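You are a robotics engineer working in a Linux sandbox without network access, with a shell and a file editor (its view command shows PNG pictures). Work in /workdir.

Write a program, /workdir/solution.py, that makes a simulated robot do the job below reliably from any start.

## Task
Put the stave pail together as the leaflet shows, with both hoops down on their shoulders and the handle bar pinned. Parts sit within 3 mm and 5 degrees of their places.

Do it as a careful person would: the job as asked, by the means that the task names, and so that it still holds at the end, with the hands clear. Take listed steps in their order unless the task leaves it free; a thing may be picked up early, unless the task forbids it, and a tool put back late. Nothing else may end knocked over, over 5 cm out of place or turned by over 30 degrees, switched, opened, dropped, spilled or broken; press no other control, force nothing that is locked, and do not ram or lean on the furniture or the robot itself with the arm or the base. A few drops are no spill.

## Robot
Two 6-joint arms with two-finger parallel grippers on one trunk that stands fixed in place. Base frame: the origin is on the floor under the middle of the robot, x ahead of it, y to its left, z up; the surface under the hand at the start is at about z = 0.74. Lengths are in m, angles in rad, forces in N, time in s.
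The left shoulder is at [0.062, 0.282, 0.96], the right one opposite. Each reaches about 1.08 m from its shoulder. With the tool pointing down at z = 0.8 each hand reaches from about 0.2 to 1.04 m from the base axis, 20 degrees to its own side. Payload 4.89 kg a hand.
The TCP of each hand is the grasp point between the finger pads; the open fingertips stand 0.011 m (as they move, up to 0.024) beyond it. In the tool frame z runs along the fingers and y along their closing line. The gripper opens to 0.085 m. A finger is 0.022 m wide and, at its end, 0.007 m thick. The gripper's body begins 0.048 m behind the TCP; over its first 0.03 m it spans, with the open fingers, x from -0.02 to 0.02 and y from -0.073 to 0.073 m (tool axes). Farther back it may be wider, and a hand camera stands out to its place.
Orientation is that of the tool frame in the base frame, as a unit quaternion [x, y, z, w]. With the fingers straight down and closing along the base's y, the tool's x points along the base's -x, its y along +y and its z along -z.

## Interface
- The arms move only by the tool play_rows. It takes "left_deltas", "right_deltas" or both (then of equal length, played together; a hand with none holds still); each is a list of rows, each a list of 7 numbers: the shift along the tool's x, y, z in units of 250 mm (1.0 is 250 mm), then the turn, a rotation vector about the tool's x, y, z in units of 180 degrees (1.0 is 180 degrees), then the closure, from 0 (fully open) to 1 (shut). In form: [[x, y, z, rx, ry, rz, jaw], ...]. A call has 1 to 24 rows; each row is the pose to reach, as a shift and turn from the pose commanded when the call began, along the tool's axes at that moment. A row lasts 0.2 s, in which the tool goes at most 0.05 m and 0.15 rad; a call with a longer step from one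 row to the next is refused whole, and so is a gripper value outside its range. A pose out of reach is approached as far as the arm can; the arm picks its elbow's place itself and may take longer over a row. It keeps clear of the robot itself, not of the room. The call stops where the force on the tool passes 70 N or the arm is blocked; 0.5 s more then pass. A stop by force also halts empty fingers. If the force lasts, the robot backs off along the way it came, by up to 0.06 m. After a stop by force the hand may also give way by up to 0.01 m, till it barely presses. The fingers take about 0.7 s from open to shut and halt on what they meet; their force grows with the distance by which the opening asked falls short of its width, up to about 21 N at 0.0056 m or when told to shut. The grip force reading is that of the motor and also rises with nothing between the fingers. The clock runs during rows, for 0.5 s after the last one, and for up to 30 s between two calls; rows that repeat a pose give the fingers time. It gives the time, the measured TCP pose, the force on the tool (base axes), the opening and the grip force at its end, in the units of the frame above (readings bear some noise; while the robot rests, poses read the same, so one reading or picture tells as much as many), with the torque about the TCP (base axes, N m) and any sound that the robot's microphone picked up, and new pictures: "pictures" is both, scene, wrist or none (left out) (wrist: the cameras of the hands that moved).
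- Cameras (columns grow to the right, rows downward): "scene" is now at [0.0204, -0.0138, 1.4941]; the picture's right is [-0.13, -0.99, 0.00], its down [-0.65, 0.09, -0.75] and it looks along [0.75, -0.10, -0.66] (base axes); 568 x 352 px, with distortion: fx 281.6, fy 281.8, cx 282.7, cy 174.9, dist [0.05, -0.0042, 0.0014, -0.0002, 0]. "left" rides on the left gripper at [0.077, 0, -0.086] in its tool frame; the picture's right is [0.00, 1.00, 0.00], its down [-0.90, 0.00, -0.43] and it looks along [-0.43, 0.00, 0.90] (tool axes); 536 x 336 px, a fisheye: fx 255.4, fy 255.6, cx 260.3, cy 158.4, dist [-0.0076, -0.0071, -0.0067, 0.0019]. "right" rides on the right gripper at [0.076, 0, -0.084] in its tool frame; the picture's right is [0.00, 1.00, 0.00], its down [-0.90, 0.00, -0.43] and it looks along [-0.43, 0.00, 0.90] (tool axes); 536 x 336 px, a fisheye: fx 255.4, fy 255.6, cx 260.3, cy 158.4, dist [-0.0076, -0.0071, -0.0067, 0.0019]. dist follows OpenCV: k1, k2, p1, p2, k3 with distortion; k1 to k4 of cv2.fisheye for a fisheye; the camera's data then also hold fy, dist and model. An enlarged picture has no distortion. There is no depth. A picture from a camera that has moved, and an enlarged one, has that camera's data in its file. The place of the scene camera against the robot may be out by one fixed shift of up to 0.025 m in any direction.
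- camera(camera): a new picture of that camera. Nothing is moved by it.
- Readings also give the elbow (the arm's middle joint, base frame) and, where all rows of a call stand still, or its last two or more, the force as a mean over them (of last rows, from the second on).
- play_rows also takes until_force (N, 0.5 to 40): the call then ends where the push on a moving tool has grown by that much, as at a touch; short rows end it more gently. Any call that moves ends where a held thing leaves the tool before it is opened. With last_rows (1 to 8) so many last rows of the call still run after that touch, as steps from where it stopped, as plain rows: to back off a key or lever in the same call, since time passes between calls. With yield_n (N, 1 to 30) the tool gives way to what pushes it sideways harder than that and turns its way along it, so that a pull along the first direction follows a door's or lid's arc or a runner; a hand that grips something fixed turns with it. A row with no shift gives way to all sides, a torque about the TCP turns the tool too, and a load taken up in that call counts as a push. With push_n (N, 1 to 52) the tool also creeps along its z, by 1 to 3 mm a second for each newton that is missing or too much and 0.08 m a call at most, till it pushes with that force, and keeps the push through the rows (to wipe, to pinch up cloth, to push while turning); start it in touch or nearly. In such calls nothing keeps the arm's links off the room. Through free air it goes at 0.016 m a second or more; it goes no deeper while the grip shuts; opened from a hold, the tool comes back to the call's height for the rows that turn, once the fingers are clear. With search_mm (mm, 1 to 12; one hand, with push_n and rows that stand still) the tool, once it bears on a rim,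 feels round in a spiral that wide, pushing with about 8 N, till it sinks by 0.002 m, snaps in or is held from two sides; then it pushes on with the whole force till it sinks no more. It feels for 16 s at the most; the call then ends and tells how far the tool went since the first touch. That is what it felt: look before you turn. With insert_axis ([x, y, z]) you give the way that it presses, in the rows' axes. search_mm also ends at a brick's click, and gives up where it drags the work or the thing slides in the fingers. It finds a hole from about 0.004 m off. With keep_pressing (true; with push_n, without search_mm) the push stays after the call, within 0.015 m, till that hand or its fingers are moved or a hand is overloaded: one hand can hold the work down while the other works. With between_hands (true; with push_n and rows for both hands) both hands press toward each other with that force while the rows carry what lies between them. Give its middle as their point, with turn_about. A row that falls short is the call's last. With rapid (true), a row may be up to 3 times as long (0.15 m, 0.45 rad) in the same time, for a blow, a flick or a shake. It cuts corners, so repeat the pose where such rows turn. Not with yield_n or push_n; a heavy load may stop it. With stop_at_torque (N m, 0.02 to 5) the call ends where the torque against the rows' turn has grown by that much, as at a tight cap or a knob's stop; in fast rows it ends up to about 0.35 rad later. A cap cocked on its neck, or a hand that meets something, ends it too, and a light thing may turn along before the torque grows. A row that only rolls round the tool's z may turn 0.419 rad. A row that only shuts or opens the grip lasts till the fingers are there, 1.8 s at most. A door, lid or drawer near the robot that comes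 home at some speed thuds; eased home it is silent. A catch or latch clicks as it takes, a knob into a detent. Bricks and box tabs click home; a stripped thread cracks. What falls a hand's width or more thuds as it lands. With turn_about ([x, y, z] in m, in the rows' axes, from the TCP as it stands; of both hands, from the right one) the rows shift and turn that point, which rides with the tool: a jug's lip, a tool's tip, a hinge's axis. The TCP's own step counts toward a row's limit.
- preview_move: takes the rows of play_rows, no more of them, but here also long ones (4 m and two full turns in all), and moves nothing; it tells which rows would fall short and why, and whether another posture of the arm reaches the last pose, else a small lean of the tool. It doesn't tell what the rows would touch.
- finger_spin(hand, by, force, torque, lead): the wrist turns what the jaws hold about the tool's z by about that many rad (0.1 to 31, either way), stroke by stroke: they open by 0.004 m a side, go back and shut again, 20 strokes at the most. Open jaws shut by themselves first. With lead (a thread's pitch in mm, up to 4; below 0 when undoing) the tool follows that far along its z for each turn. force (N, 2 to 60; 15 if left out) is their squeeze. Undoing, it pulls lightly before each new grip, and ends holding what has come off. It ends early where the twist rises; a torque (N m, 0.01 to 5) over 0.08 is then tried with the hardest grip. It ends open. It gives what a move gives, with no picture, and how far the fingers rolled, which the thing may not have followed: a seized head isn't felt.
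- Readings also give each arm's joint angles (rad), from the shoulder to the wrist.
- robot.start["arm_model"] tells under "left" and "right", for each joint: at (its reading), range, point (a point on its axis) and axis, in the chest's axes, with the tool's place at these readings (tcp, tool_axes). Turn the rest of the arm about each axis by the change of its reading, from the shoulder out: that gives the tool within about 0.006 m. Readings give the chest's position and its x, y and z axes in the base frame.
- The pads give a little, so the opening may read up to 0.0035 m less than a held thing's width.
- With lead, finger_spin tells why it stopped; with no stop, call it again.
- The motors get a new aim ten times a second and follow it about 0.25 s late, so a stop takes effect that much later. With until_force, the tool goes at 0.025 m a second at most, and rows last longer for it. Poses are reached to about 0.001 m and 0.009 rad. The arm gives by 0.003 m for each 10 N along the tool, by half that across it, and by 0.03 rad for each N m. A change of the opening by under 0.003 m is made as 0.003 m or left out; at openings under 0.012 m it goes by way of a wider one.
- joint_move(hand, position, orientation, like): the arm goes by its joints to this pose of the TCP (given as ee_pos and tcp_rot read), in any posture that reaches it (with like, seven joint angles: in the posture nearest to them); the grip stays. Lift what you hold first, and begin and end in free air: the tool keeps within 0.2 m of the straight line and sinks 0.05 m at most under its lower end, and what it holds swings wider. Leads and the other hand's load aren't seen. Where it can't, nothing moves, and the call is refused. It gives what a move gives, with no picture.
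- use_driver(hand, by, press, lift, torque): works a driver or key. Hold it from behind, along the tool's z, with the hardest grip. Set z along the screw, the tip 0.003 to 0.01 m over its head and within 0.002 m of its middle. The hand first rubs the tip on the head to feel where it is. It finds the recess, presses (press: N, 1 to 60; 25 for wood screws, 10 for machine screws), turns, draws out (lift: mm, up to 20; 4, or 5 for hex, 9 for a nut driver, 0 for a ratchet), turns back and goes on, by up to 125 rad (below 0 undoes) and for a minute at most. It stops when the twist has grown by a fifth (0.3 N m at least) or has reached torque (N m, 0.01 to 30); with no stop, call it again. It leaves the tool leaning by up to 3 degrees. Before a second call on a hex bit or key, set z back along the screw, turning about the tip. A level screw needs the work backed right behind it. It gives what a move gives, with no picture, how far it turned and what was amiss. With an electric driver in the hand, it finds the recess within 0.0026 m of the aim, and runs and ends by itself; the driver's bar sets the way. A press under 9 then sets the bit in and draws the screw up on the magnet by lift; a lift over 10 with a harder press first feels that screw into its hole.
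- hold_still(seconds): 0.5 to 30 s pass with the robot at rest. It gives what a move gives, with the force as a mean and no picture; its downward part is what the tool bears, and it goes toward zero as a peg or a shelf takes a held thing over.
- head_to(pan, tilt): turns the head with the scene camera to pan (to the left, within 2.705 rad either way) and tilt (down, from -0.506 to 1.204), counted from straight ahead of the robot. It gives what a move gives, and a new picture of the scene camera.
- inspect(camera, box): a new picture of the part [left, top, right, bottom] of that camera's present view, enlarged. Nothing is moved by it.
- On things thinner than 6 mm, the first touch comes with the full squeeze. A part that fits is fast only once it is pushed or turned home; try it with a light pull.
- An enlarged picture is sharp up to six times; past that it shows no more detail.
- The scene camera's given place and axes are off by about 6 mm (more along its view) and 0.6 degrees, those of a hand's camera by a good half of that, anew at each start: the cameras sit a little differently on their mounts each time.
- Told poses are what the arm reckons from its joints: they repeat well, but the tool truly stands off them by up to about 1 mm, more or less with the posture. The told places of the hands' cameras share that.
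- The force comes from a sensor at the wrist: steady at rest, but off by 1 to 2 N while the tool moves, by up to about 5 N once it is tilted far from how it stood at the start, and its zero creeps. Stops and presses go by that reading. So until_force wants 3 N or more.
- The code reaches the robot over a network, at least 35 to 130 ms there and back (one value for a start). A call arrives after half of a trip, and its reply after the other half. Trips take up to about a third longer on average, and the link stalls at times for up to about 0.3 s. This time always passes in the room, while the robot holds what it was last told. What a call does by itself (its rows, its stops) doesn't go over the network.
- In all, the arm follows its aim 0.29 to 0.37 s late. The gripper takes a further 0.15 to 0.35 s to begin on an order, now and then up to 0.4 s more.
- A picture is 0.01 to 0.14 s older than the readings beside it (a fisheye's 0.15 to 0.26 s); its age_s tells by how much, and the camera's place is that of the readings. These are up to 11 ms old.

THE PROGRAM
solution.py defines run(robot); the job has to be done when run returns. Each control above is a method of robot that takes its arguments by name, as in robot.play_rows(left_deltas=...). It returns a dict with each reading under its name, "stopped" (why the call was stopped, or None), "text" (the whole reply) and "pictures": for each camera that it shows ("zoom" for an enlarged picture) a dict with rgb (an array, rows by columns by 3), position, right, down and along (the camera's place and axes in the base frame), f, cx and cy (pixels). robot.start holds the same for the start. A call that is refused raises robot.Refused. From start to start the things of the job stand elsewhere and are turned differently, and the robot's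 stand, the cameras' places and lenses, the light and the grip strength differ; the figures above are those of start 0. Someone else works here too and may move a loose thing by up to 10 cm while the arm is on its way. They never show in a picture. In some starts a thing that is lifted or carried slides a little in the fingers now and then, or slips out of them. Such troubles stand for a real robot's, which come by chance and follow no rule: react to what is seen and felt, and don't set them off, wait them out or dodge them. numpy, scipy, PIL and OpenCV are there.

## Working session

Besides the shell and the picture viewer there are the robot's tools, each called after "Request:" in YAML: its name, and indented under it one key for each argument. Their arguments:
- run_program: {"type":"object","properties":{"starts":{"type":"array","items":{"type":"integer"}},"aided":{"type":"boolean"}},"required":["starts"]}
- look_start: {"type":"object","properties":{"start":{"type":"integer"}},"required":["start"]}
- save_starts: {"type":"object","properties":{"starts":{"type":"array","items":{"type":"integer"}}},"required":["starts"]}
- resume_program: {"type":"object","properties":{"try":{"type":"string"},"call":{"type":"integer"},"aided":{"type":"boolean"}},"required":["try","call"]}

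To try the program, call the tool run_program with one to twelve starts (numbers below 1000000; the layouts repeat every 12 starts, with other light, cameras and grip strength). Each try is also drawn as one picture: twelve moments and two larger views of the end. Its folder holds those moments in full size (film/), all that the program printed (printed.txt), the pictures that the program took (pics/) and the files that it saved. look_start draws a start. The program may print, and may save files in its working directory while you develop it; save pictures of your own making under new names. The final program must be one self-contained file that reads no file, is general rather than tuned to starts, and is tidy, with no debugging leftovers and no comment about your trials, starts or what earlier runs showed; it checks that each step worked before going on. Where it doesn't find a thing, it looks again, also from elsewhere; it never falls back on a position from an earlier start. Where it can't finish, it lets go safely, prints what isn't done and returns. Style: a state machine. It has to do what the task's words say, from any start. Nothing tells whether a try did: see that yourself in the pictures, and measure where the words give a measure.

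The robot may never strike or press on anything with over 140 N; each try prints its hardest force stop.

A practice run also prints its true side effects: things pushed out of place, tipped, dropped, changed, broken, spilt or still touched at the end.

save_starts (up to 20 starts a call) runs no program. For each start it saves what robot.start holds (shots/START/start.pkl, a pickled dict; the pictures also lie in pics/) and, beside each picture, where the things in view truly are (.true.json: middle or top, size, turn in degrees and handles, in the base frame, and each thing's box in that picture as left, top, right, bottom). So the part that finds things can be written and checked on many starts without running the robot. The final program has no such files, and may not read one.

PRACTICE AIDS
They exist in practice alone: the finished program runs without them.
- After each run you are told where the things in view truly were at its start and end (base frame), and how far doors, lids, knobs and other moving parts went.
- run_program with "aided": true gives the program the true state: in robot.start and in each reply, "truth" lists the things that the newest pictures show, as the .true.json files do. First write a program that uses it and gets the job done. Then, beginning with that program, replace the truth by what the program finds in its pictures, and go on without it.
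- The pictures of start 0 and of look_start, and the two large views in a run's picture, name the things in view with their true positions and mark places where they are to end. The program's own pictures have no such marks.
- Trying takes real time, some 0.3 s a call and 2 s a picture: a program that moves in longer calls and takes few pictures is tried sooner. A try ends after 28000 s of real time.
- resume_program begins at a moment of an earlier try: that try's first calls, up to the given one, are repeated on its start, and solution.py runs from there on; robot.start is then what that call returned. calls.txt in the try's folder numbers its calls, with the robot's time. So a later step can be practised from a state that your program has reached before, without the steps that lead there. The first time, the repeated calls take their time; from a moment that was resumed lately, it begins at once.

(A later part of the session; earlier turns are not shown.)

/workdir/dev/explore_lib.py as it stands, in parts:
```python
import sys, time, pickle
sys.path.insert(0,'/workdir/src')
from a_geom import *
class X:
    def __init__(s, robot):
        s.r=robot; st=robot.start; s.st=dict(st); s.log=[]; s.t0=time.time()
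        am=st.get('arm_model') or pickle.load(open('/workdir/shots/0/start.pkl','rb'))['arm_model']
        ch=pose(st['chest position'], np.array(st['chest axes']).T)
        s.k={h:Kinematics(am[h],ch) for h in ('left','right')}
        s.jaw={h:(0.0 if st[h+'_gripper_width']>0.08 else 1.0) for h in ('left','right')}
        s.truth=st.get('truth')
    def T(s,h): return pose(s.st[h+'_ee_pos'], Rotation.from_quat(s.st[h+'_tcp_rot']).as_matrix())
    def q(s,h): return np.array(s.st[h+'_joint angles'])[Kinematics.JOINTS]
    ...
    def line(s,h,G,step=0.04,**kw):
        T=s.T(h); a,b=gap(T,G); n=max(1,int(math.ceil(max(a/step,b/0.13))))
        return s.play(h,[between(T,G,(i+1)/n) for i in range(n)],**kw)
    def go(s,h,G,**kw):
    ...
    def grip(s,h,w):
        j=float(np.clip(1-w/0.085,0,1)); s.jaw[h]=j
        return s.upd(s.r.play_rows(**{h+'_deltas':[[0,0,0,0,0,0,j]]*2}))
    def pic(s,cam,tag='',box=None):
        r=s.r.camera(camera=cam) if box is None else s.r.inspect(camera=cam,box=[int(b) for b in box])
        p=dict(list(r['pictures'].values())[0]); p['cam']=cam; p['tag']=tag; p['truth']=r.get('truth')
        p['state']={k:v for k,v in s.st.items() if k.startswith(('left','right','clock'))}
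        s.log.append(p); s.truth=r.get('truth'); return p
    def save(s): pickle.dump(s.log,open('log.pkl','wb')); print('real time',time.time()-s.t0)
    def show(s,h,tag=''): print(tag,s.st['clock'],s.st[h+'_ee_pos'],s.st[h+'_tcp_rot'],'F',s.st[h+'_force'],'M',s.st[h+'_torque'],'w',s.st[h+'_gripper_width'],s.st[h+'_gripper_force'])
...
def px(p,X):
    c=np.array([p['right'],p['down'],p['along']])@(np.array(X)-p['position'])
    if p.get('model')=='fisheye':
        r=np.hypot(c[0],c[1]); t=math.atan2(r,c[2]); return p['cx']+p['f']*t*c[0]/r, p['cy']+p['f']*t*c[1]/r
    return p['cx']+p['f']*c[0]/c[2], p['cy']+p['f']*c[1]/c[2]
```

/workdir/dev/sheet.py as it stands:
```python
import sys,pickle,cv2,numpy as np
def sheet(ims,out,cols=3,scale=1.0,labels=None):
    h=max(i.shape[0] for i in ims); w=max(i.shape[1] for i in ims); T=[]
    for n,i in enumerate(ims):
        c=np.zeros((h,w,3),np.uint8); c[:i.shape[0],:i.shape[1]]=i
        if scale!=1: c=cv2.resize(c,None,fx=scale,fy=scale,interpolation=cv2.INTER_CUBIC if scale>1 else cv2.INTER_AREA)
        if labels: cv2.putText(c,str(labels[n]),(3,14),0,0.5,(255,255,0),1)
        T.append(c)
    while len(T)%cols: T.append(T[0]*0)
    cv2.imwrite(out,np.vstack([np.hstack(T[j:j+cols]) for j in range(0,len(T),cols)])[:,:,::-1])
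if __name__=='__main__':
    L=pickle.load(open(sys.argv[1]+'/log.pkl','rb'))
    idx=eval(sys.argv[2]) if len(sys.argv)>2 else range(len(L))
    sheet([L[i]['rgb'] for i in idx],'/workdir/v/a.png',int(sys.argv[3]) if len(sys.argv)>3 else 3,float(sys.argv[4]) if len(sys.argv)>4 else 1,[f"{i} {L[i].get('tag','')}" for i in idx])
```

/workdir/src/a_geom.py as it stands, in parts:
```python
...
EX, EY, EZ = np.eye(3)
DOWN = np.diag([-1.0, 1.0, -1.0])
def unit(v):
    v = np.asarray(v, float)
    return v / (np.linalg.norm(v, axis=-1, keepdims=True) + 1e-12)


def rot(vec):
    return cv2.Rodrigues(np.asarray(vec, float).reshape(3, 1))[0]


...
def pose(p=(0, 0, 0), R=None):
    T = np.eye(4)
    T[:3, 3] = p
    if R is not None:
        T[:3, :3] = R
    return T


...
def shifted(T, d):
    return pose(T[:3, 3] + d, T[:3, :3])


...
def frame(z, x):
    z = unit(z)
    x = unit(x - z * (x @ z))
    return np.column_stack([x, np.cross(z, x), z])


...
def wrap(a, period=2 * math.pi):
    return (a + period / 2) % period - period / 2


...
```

View /workdir/v/a.png

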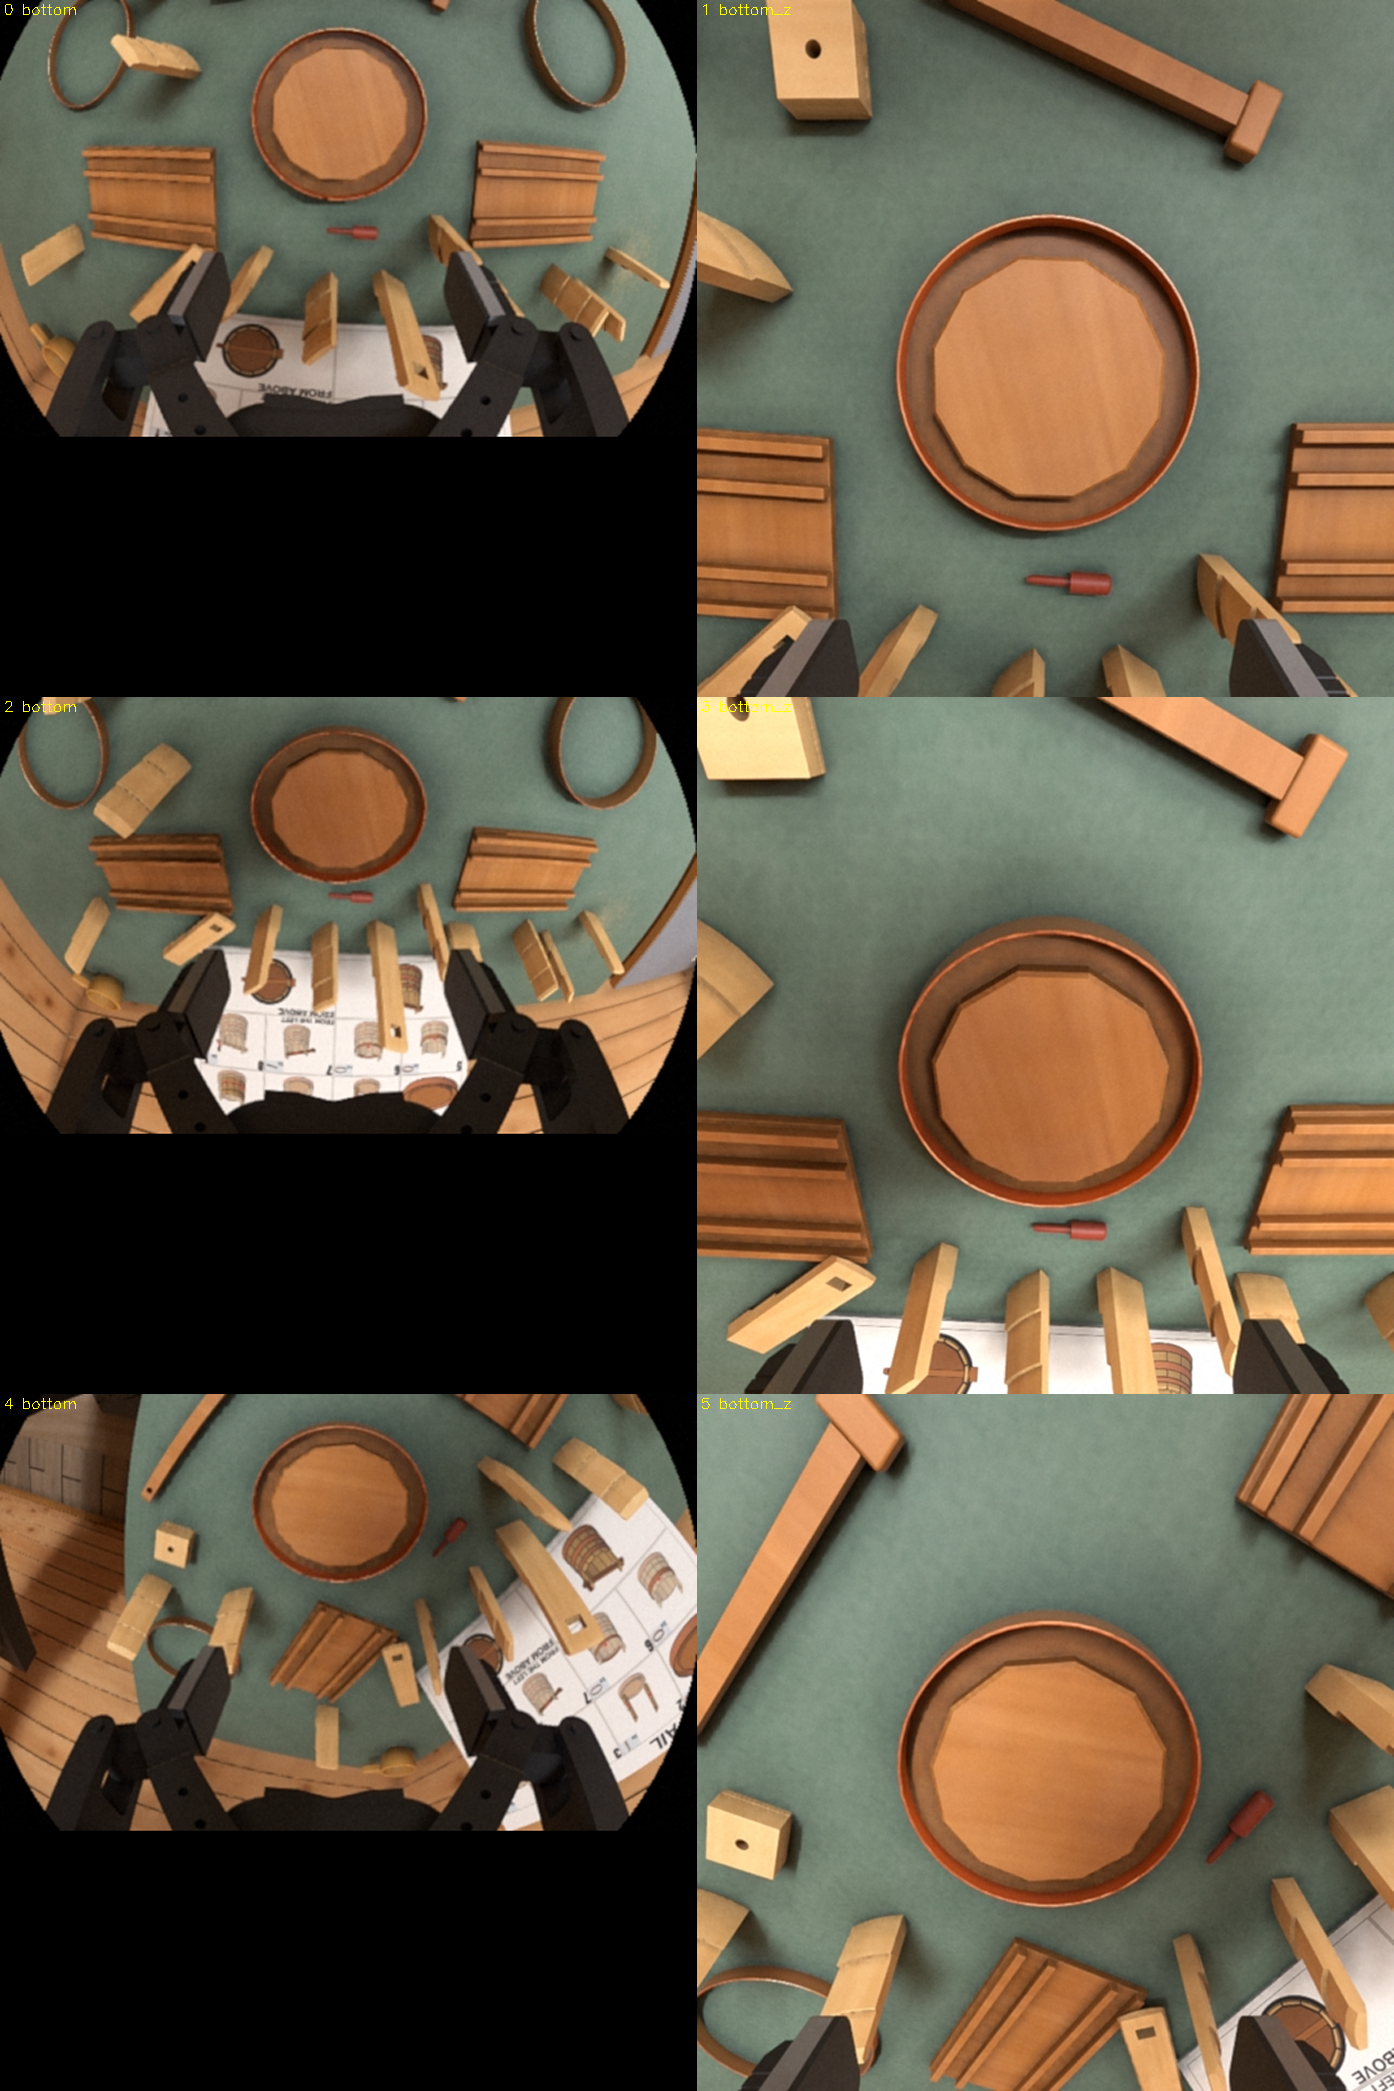

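```bash
cd /workdir; cat > solution.py <<'EOF'
import sys,os
sys.path.insert(0,'/workdir/dev')
from explore_lib import *
def run(robot):
    x=X(robot); tr=x.truth
    def zoomat(h,P,tag,half,full=False):
        if full or h not in last: last[h]=x.pic(h,tag)
        u,v=px(last[h],P)
        k=1.6 if h=='scene' else 1
        x.pic(h,tag+'_z',[max(0,u-half*k),max(0,v-half),u+half*k,v+half])
    last={}
    def pick(h,p,yaw,top):
        R=rot(EZ*wrap(math.radians(yaw),math.pi))@DOWN
        x.grip(h,0.045)
        x.go(h,pose([p[0],p[1],top+0.06],R)); x.pic(h,'pre')
        x.line(h,pose([p[0],p[1],top+0.002],R)); x.grip(h,0); x.show(h,'gripped'); print(x.truth)
        x.line(h,pose([p[0],p[1],top+0.2],R)); x.show(h,'lifted'); x.pic(h,'held'); x.pic(h,'held',[180,80,340,240])
        return pose([p[0],p[1],top+0.002],R)
    def showoff(h,L):
        z=unit([-0.585,0,-0.81]); c=np.array([0.42,0,1.2])
        for a in (0,90,-90,):
            R=frame(z,-EX)@rot(EZ*math.radians(a))
            x.go(h,pose(c-z*L/2,R))
            zoomat('scene',c,f'st{a}',L*330,True)
            zoomat('scene',c+z*L/2*0.6,f'foot{a}',25); zoomat('scene',c-z*L/2*0.6,f'top{a}',25)
            if L<0.15 and a<=0: zoomat('scene',c-z*(L/2+0.08),f'grip{a}',75)
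        z=unit([-0.81,0,0.2]); 
    r=robot.head_to(pan=0,tilt=0.62)
    x.go('left',pose([0.55,0.45,1.1],DOWN))
    G=pick('right',(0.626,-0.144),-139,0.86)
    showoff('right',0.12)
    x.go('right',shifted(G,EZ*0.15)); x.line('right',shifted(G,EZ*0.004)); x.line('right',shifted(G,-EZ*0.004),until_force=3); x.show('right','down'); x.grip('right',0.04); x.line('right',shifted(G,EZ*0.15))
    z=unit([-0.585,0,-0.81]); c=np.array([0.42,0,1.2])
    x.go('right',pose(c,frame(z,-EX)))
    for w in (0.04,0.085,0.0):
        x.grip('right',w); x.show('right','w'); zoomat('scene',c-z*0.06,f'open{w}',65)
    x.go('right',pose([0.55,-0.45,1.1],DOWN))
    G=pick('left',(0.874,0.073),54,0.918)
    showoff('left',0.178)
    x.save()
EOF
```

```text
(no output)
```

Request:
run_program:
  starts: [10]
  aided: true

```text
start 10: the program ran to its end; ended at 72 s after 65 calls; force stops 0; side effects: pail stave is still touched; picture: runs/005_start10/film.png
truly, at the start (base frame, m): pail bottom middle [0.689, 0.017, 0.754], turned -92.0 degrees; short stave middle [0.515, -0.171, 0.8], turned 173.0 degrees; short stave middle [0.846, -0.074, 0.8], turned 134.0 degrees; short stave middle [0.626, -0.144, 0.8], turned -139.0 degrees; long stave middle [0.891, -0.195, 0.755], turned -139.0 degrees; short stave middle [0.878, -0.003, 0.8], turned -44.0 degrees; short stave middle [0.831, -0.351, 0.8], turned -1.0 degrees; short stave middle [0.908, 0.351, 0.8], turned 24.0 degrees; short stave middle [0.858, 0.421, 0.8], turned 76.0 degrees; short stave middle [0.883, 0.294, 0.8], turned -20.0 degrees; long stave middle [0.874, 0.073, 0.829], turned 54.0 degrees; short stave middle [0.875, 0.186, 0.8], turned -102.0 degrees; short stave middle [0.813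, 0.122, 0.8], turned 8.0 degrees; wide hoop middle [0.579, 0.304, 0.752], turned -4.0 degrees; narrow hoop middle [0.578, -0.296, 0.747], turned 176.0 degrees; handle bar middle [0.527, 0.04, 0.747], turned -112.0 degrees
truly, at the end (base frame, m): pail bottom middle [0.689, 0.017, 0.754], turned -92.0 degrees; short stave middle [0.515, -0.171, 0.8], turned 173.0 degrees; short stave middle [0.846, -0.074, 0.8], turned 134.0 degrees; short stave middle [0.625, -0.143, 0.8], turned -139.0 degrees; long stave middle [0.891, -0.195, 0.755], turned -139.0 degrees; short stave middle [0.878, -0.003, 0.8], turned -44.0 degrees; short stave middle [0.831, -0.351, 0.8], turned -1.0 degrees; short stave middle [0.908, 0.351, 0.8], turned 24.0 degrees; short stave middle [0.858, 0.421, 0.8], turned 76.0 degrees; short stave middle [0.883, 0.294, 0.8], turned -20.0 degrees; long stave middle [0.417, 0.002, 1.195], turned 90.0 degrees; short stave middle [0.875, 0.186, 0.8], turned -102.0 degrees; short stave middle [0.813, 0.122, 0.8], turned 8.0 degrees; wide hoop middle [0.579, 0.304, 0.752], turned -4.0 degrees; narrow hoop middle [0.578, -0.296, 0.747], turned 176.0 degrees; handle bar middle [0.527, 0.04, 0.747], turned -112.0 degrees
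t_top_z': [0.74, 0.86]}, {'name': 'short stave', 'centre': [0.846, -0.074, 0.8], 'size': [0.041, 0.016, 0.12], 'yaw': 134.0, 'tilt': 0, 'foot_top_z': [0.74, 0.86]}, {'name': 'short stave', 'centre': [0.625, -0.143, 0.8], 'size': [0.041, 0.016, 0.12], 'yaw': -139.0, 'tilt': 0, 'foot_top_z': [0.74, 0.86]}, {'name': 'long stave', 'centre': [0.891, -0.195, 0.755], 'size': [0.041, 0.016, 0.178], 'yaw': -139.0, 'tilt': 86, 'foot_top_z': [0.739, 0.771]}, {'name': 'short stave', 'centre': [0.878, -0.003, 0.8], 'size': [0.041, 0.016, 0.12], 'yaw': -44.0, 'tilt': 0, 'foot_top_z': [0.74, 0.86]}, {'name': 'short stave', 'centre': [0.831, -0.351, 0.8], 'size': [0.041, 0.016, 0.12], 'yaw': -1.0, 'tilt': 0, 'foot_top_z': [0.74, 0.86]}, {'name': 'short stave', 'centre': [0.908, 0.351, 0.8], 'size': [0.041, 0.016, 0.12], 'yaw': 24.0, 'tilt': 0, 'foot_top_z': [0.74, 0.86]}, {'name': 'short stave', 'centre': [0.858, 0.421, 0.8], 'size': [0.041, 0.016, 0.12], 'yaw': 76.0, 'tilt': 0, 'foot_top_z': [0.74, 0.86]}, {'name': 'short stave', 'centre': [0.883, 0.294, 0.8], 'size': [0.041, 0.016, 0.12], 'yaw': -20.0, 'tilt': 0, 'foot_top_z': [0.74, 0.86]}, {'name': 'long stave', 'centre': [0.874, 0.073, 0.829], 'size': [0.041, 0.016, 0.178], 'yaw': 54.0, 'tilt': 0, 'foot_top_z': [0.74, 0.918]}, {'name': 'short stave', 'centre': [0.875, 0.186, 0.8], 'size': [0.041, 0.016, 0.12], 'yaw': -102.0, 'tilt': 0, 'foot_top_z': [0.74, 0.86]}, {'name': 'short stave', 'centre': [0.813, 0.122, 0.8], 'size': [0.041, 0.016, 0.12], 'yaw': 8.0, 'tilt': 0, 'foot_top_z': [0.74, 0.86]}, {'name': 'wide hoop', 'centre': [0.579, 0.304, 0.752], 'size': [0.161, 0.161, 0.024], 'yaw': -4.0, 'tilt': 0, 'foot_top_z': [0.74, 0.764]}, {'name': 'narrow hoop', 'centre': [0.578, -0.296, 0.747], 'size': [0.156, 0.156, 0.015], 'yaw': 176.0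, 'tilt': 0, 'foot_top_z': [0.74, 0.755]}, {'name': 'handle bar', 'centre': [0.527, 0.04, 0.747], 'size': [0.194, 0.03, 0.014], 'yaw': -112.0, 'tilt': 0, 'foot_top_z': [0.74, 0.754]}]
lifted 57.8 [0.8719, 0.0733, 0.9886] [-0.454, 0.891, -0.002, 0.003] F [-1.2, -0.9, -0.8] M [0.13, -0.15, -0.01] w 0.0104 22.7
not ok left [0.47210866 0.         1.27215045] [[0.45494445 0.81574111 0.         0.24028156 1.31048955 0.37770948]]
not ok left [0.47210866 0.         1.27215045] [[ 0.45494445  0.81574111  0.          0.24028156  1.31048955 -1.19308685]]
not ok left [0.47210866 0.         1.27215045] [[0.45494445 0.81574111 0.         0.24028156 1.31048955 1.9485058 ]]
real time 71.97373390197754
```

```bash
cd /workdir; grep -v "^\[{" runs/005_start10/printed.txt | cut -c1-200; python3 -c "
import pickle
L=pickle.load(open('runs/005_start10/log.pkl','rb'))
print([(i,p['tag']) for i,p in enumerate(L)])"; python3 dev/sheet.py runs/005_start10 "[4,5,6,7,9,10,11,15,16]" 3 1
```

```text
gripped 10.3 [0.6258, -0.1433, 0.8622] [-0.35, 0.937, 0.0, 0.0] F [-0.9, 0.0, 0.2] M [0.0, -0.13, 0.0] w 0.0104 23.2
lifted 12.2 [0.6258, -0.1448, 1.0604] [-0.35, 0.937, 0.0, -0.001] F [-0.5, 0.3, -0.5] M [-0.05, -0.06, -0.01] w 0.0104 22.5
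STOPPED stopped in row 2 (right hand): the force on the tool changed by as much as was asked; the commanded pose now lies on the row's line, as far along as the tool got
down 31.6 [0.6273, -0.1444, 0.8621] [-0.348, 0.938, -0.001, -0.002] F [-0.2, -0.1, -0.6] M [0.04, -0.09, 0.01] w 0.0104 22.5
w 38.5 [0.4201, 0.0003, 1.1998] [-0.001, 0.952, 0.001, -0.306] F [0.0, 0.2, 0.1] M [-0.02, -0.01, 0.01] w 0.0403 0.2
w 40.3 [0.4201, 0.0003, 1.1998] [-0.001, 0.952, 0.001, -0.306] F [0.0, -0.3, 0.2] M [0.03, 0.0, -0.03] w 0.0848 0.1
w 42.8 [0.4201, 0.0003, 1.1998] [-0.001, 0.952, 0.001, -0.306] F [0.2, -0.1, -0.1] M [0.01, 0.04, -0.01] w 0.0 17.9
not ok left [0.874 0.073 0.978] [[0.25094845 1.23405844 0.02676186 1.2608203  1.57079633 1.19362625]]
gripped 56.6 [0.8743, 0.0727, 0.9201] [-0.454, 0.891, -0.001, -0.001] F [-0.6, -0.6, -0.2] M [0.07, -0.07, 0.02] w 0.0104 22.9
lifted 57.8 [0.8719, 0.0733, 0.9886] [-0.454, 0.891, -0.002, 0.003] F [-1.2, -0.9, -0.8] M [0.13, -0.15, -0.01] w 0.0104 22.7
not ok left [0.47210866 0.         1.27215045] [[0.45494445 0.81574111 0.         0.24028156 1.31048955 0.37770948]]
not ok left [0.47210866 0.         1.27215045] [[ 0.45494445  0.81574111  0.          0.24028156  1.31048955 -1.19308685]]
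not ok left [0.47210866 0.         1.27215045] [[0.45494445 0.81574111 0.         0.24028156 1.31048955 1.9485058 ]]
real time 71.97373390197754
[(0, 'pre'), (1, 'held'), (2, 'held'), (3, 'st0'), (4, 'st0_z'), (5, 'foot0_z'), (6, 'top0_z'), (7, 'grip0_z'), (8, 'st90'), (9, 'st90_z'), (10, 'foot90_z'), (11, 'top90_z'), (12, 'st-90'), (13, 'st-90_z'), (14, 'foot-90_z'), (15, 'top-90_z'), (16, 'grip-90_z'), (17, 'open0.04_z'), (18, 'open0.085_z'), (19, 'open0.0_z'), (20, 'pre'), (21, 'held'), (22, 'held'), (23, 'st0'), (24, 'st0_z'), (25, 'foot0_z'), (26, 'top0_z'), (27, 'st90'), (28, 'st90_z'), (29, 'foot90_z'), (30, 'top90_z'), (31, 'st-90'), (32, 'st-90_z'), (33, 'foot-90_z'), (34, 'top-90_z')]
```

View /workdir/v/a.png

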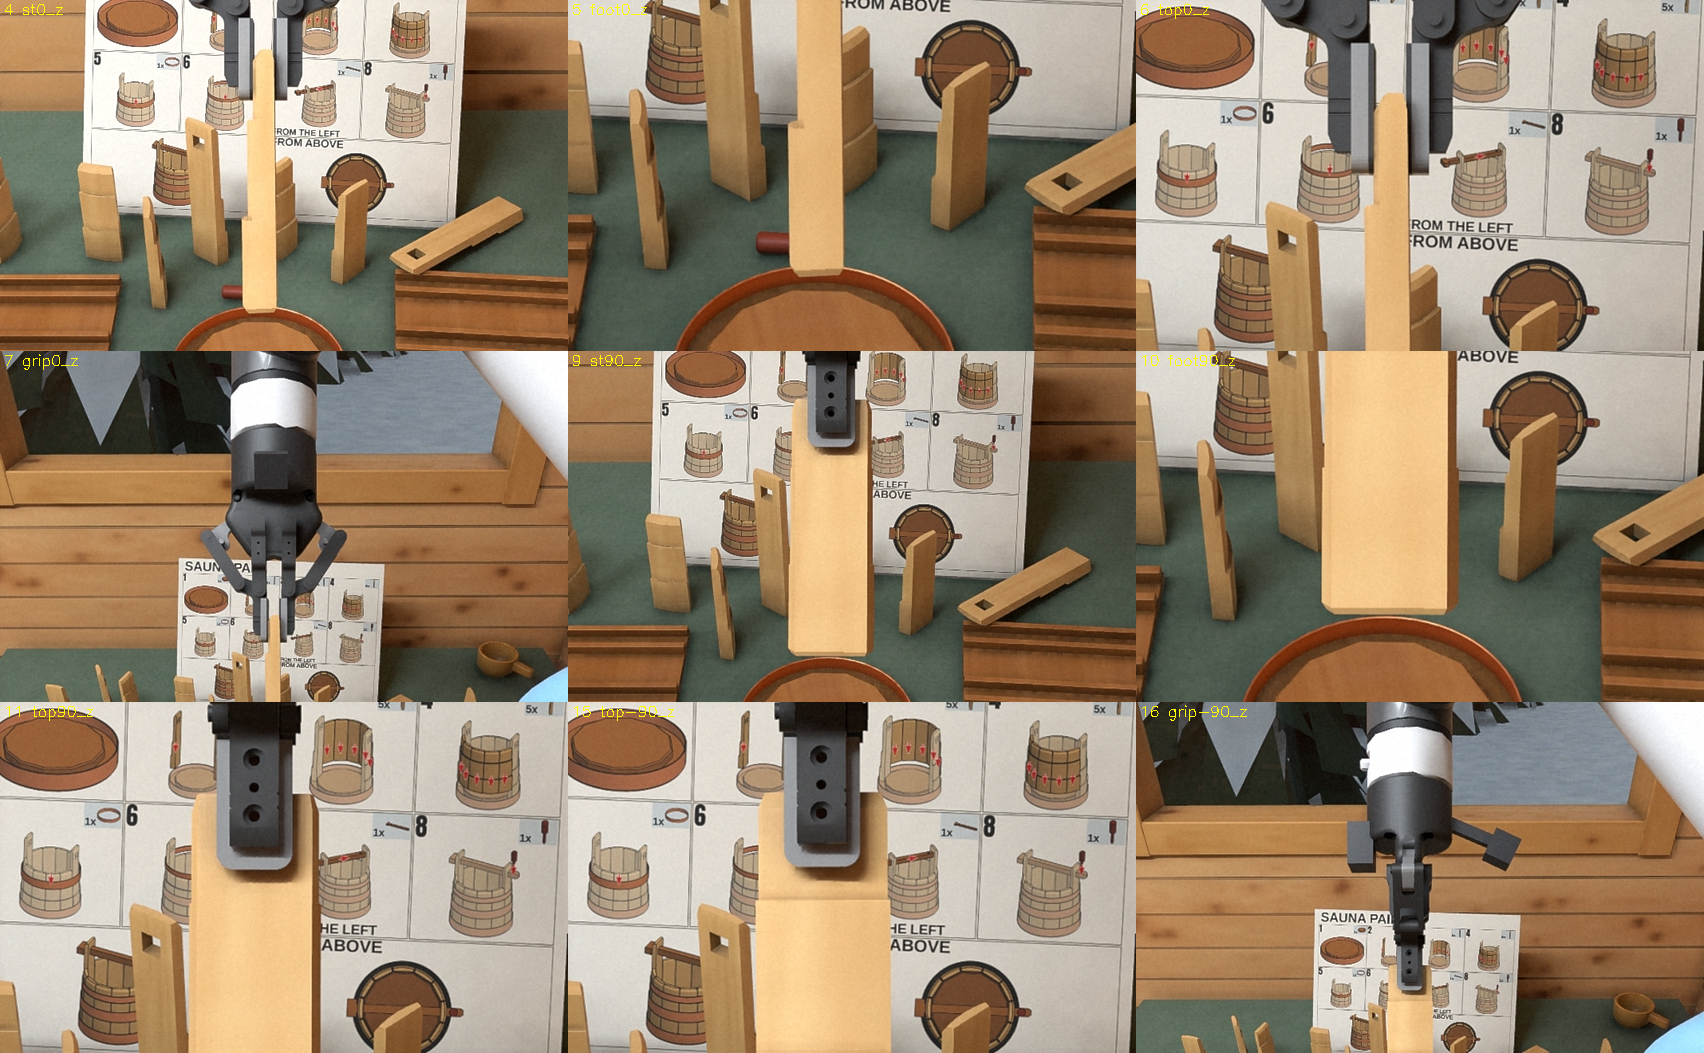

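```bash
cd /workdir; cat > dev/rect.py <<'EOF'
import sys,pickle; sys.path.insert(0,'/workdir/src'); sys.path.insert(0,'/workdir/dev')
from a_geom import *
from sheet import sheet
def proj(p,X):
    c=(X-p['position'])@np.array([p['right'],p['down'],p['along']]).T
    return np.stack([p['cx']+p['f']*c[...,0]/c[...,2], p['cy']+p['f']*c[...,1]/c[...,2]],-1)
def toolT(p,h): return pose(p['state'][h+'_ee_pos'], Rotation.from_quat(p['state'][h+'_tcp_rot']).as_matrix())
def rect(p,o,a,b,ra,rb,s,g=10):
    """ranges in mm, s px per mm"""
    u=np.arange(ra[0],ra[1],1/s); v=np.arange(rb[0],rb[1],1/s)
    X=o+u[None,:,None]*a/1000+v[:,None,None]*b/1000
    m=proj(p,X).astype(np.float32)
    im=cv2.remap(p['rgb'],m[...,0],m[...,1],cv2.INTER_CUBIC)
    ov=im.copy()
    for t in range(int(math.ceil(ra[0]/g))*g,int(ra[1]),g):
        cv2.line(ov,(int((t-ra[0])*s),0),(int((t-ra[0])*s),im.shape[0]),(0,255,255),1)
    for t in range(int(math.ceil(rb[0]/g))*g,int(rb[1]),g):
        cv2.line(ov,(0,int((t-rb[0])*s)),(im.shape[1],int((t-rb[0])*s)),(0,255,255),1)
    im=cv2.addWeighted(im,0.65,ov,0.35,0)
    for t in range(int(math.ceil(ra[0]/g))*g,int(ra[1]),g*2): cv2.putText(im,str(t),(int((t-ra[0])*s)+1,10),0,0.35,(255,0,255),1)
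    for t in range(int(math.ceil(rb[0]/g))*g,int(rb[1]),g): cv2.putText(im,str(t),(0,int((t-rb[0])*s)-1),0,0.35,(255,0,255),1)
    return im
EOF
python3 - <<'EOF'
import sys; sys.path.insert(0,'/workdir/dev')
from rect import *
L=pickle.load(open('runs/005_start10/log.pkl','rb'))
ims=[]
# camera pose error: shift so that the pad tip sits at z=24 on the axis
def R(i,h,ax,ra,rb,s,g=10,off=(0,0,0)):
    T=toolT(L[i],h); return rect(L[i],T[:3,3]+np.array(off),T[:3,ax],T[:3,2],ra,rb,s,g)
ims=[R(i,'right',1,(-90,90),(-200,40),2.6) for i in (19,17,18)]+[R(16,'right',0,(-90,110),(-200,40),2.6)]
cv2.imwrite('v/a.png',np.hstack(ims)[:,:,::-1])
EOF
```

```text
(no output)
```

View /workdir/v/a.png

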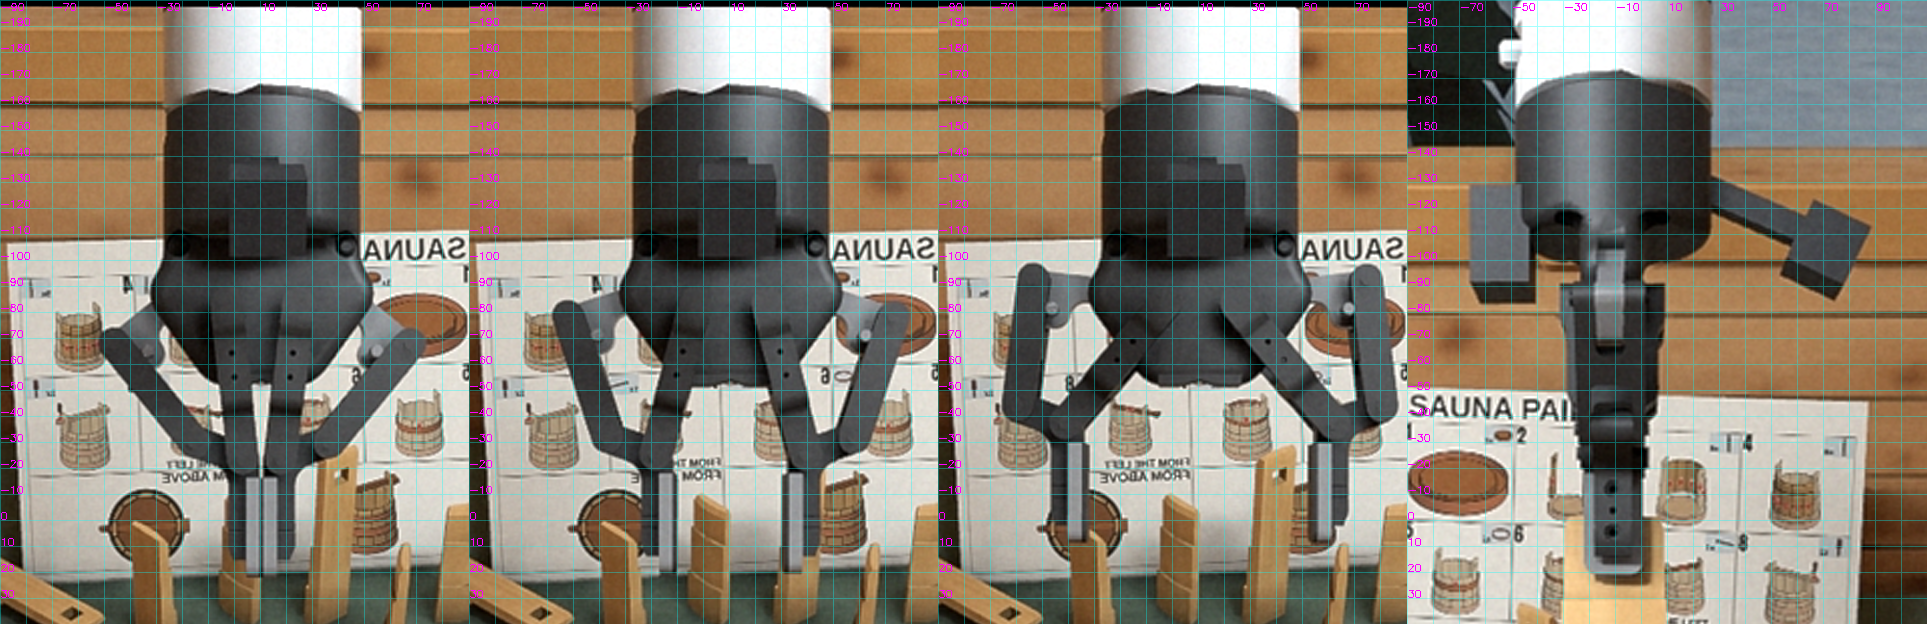

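```bash
cd /workdir; python3 - <<'EOF'
import sys; sys.path.insert(0,'/workdir/dev')
from rect import *
L=pickle.load(open('runs/005_start10/log.pkl','rb'))
def R(i,h,ax,ra,rb,s,g=5):
    T=toolT(L[i],h); q=dict(L[i]); 
    T0=toolT(L[19],'right'); q['position']=q['position']-T0[:3,1]*0.0105+T0[:3,2]*0.003
    return rect(q,T[:3,3],T[:3,ax],T[:3,2],ra,rb,s,g)
top=[R(6,'right',1,(-15,15),(-5,55),9),R(11,'right',0,(-27,27),(-5,55),9),R(26,'left',1,(-15,15),(-5,55),9),R(30,'left',0,(-27,27),(-5,55),9)]
ft=[R(5,'right',1,(-15,15),(70,130),9),R(10,'right',0,(-27,27),(70,130),9),R(25,'left',1,(-15,15),(128,188),9),R(14,'right',0,(-27,27),(70,130),9)]
cv2.imwrite('v/a.png',np.vstack([np.hstack(top),np.hstack(ft)])[:,:,::-1])
EOF
```

```text
(no output)
```

View /workdir/v/a.png

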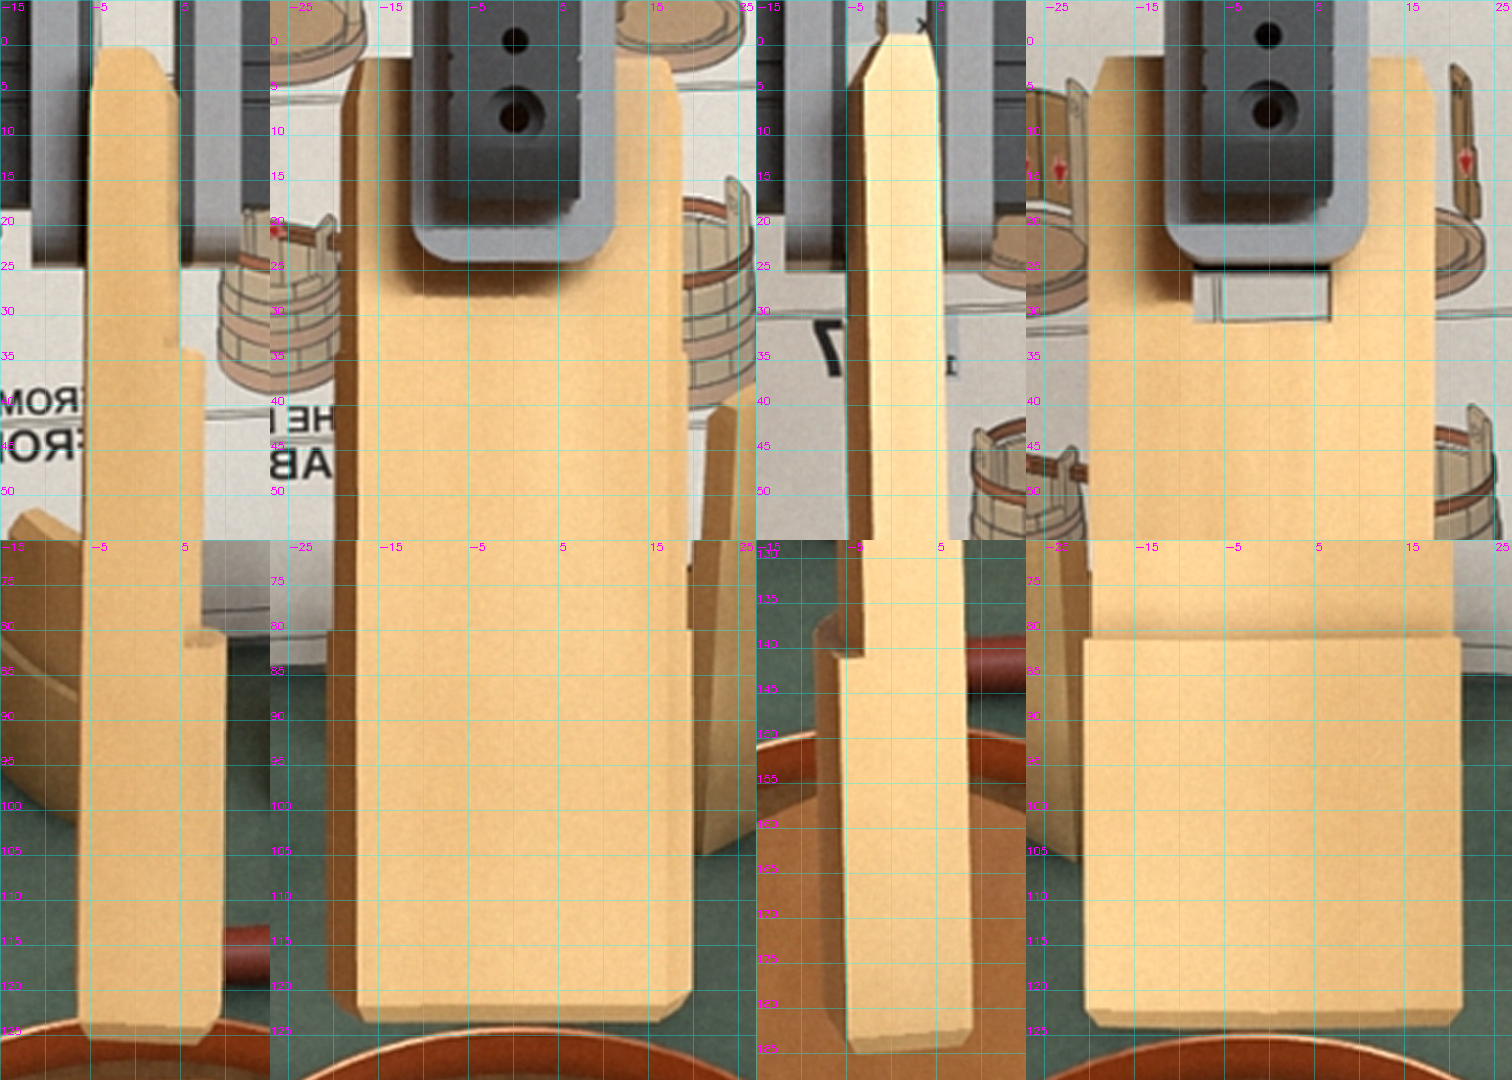

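```bash
cd /workdir
cat > solution.py <<'EOF'
import sys,os
sys.path.insert(0,'/workdir/dev')
from explore_lib import *
VIEWS=[(0.50,0.42,1.08,0,0),(0.50,0.10,1.08,0,0),(0.68,0.02,1.08,0,0.0),(0.72,0.24,1.08,0,0.1),(0.72,0.48,1.08,0,0.1),(0.86,0.40,1.08,0,0.1),(0.84,0.16,1.08,0,0.15),
       (0.78,0.10,1.08,1.3,0.0),(0.58,0.10,1.08,1.3,0.1),(0.80,0.30,1.08,2.6,0),(0.60,0.45,1.08,-1.5,0.1),(0.84,0.50,1.08,-1.5,0.1),(0.80,0.18,1.08,-1.5,0.1)]
def run(robot):
    x=X(robot)
    x.go('right',pose([0.4,-0.55,1.1],DOWN))
    for h,s in (('left',1),('right',-1)):
        for (px_,py,pz,yaw,tilt) in VIEWS:
            x.go(h,pose([px_,s*py,pz],rot(EZ*s*yaw)@rot(-EY*tilt)@DOWN)); x.pic(h,'survey')
        x.go(h,pose([0.4,s*0.55,1.1],DOWN))
    x.pic('scene','scene')
    x.save()
EOF
```

```text
(no output)
```

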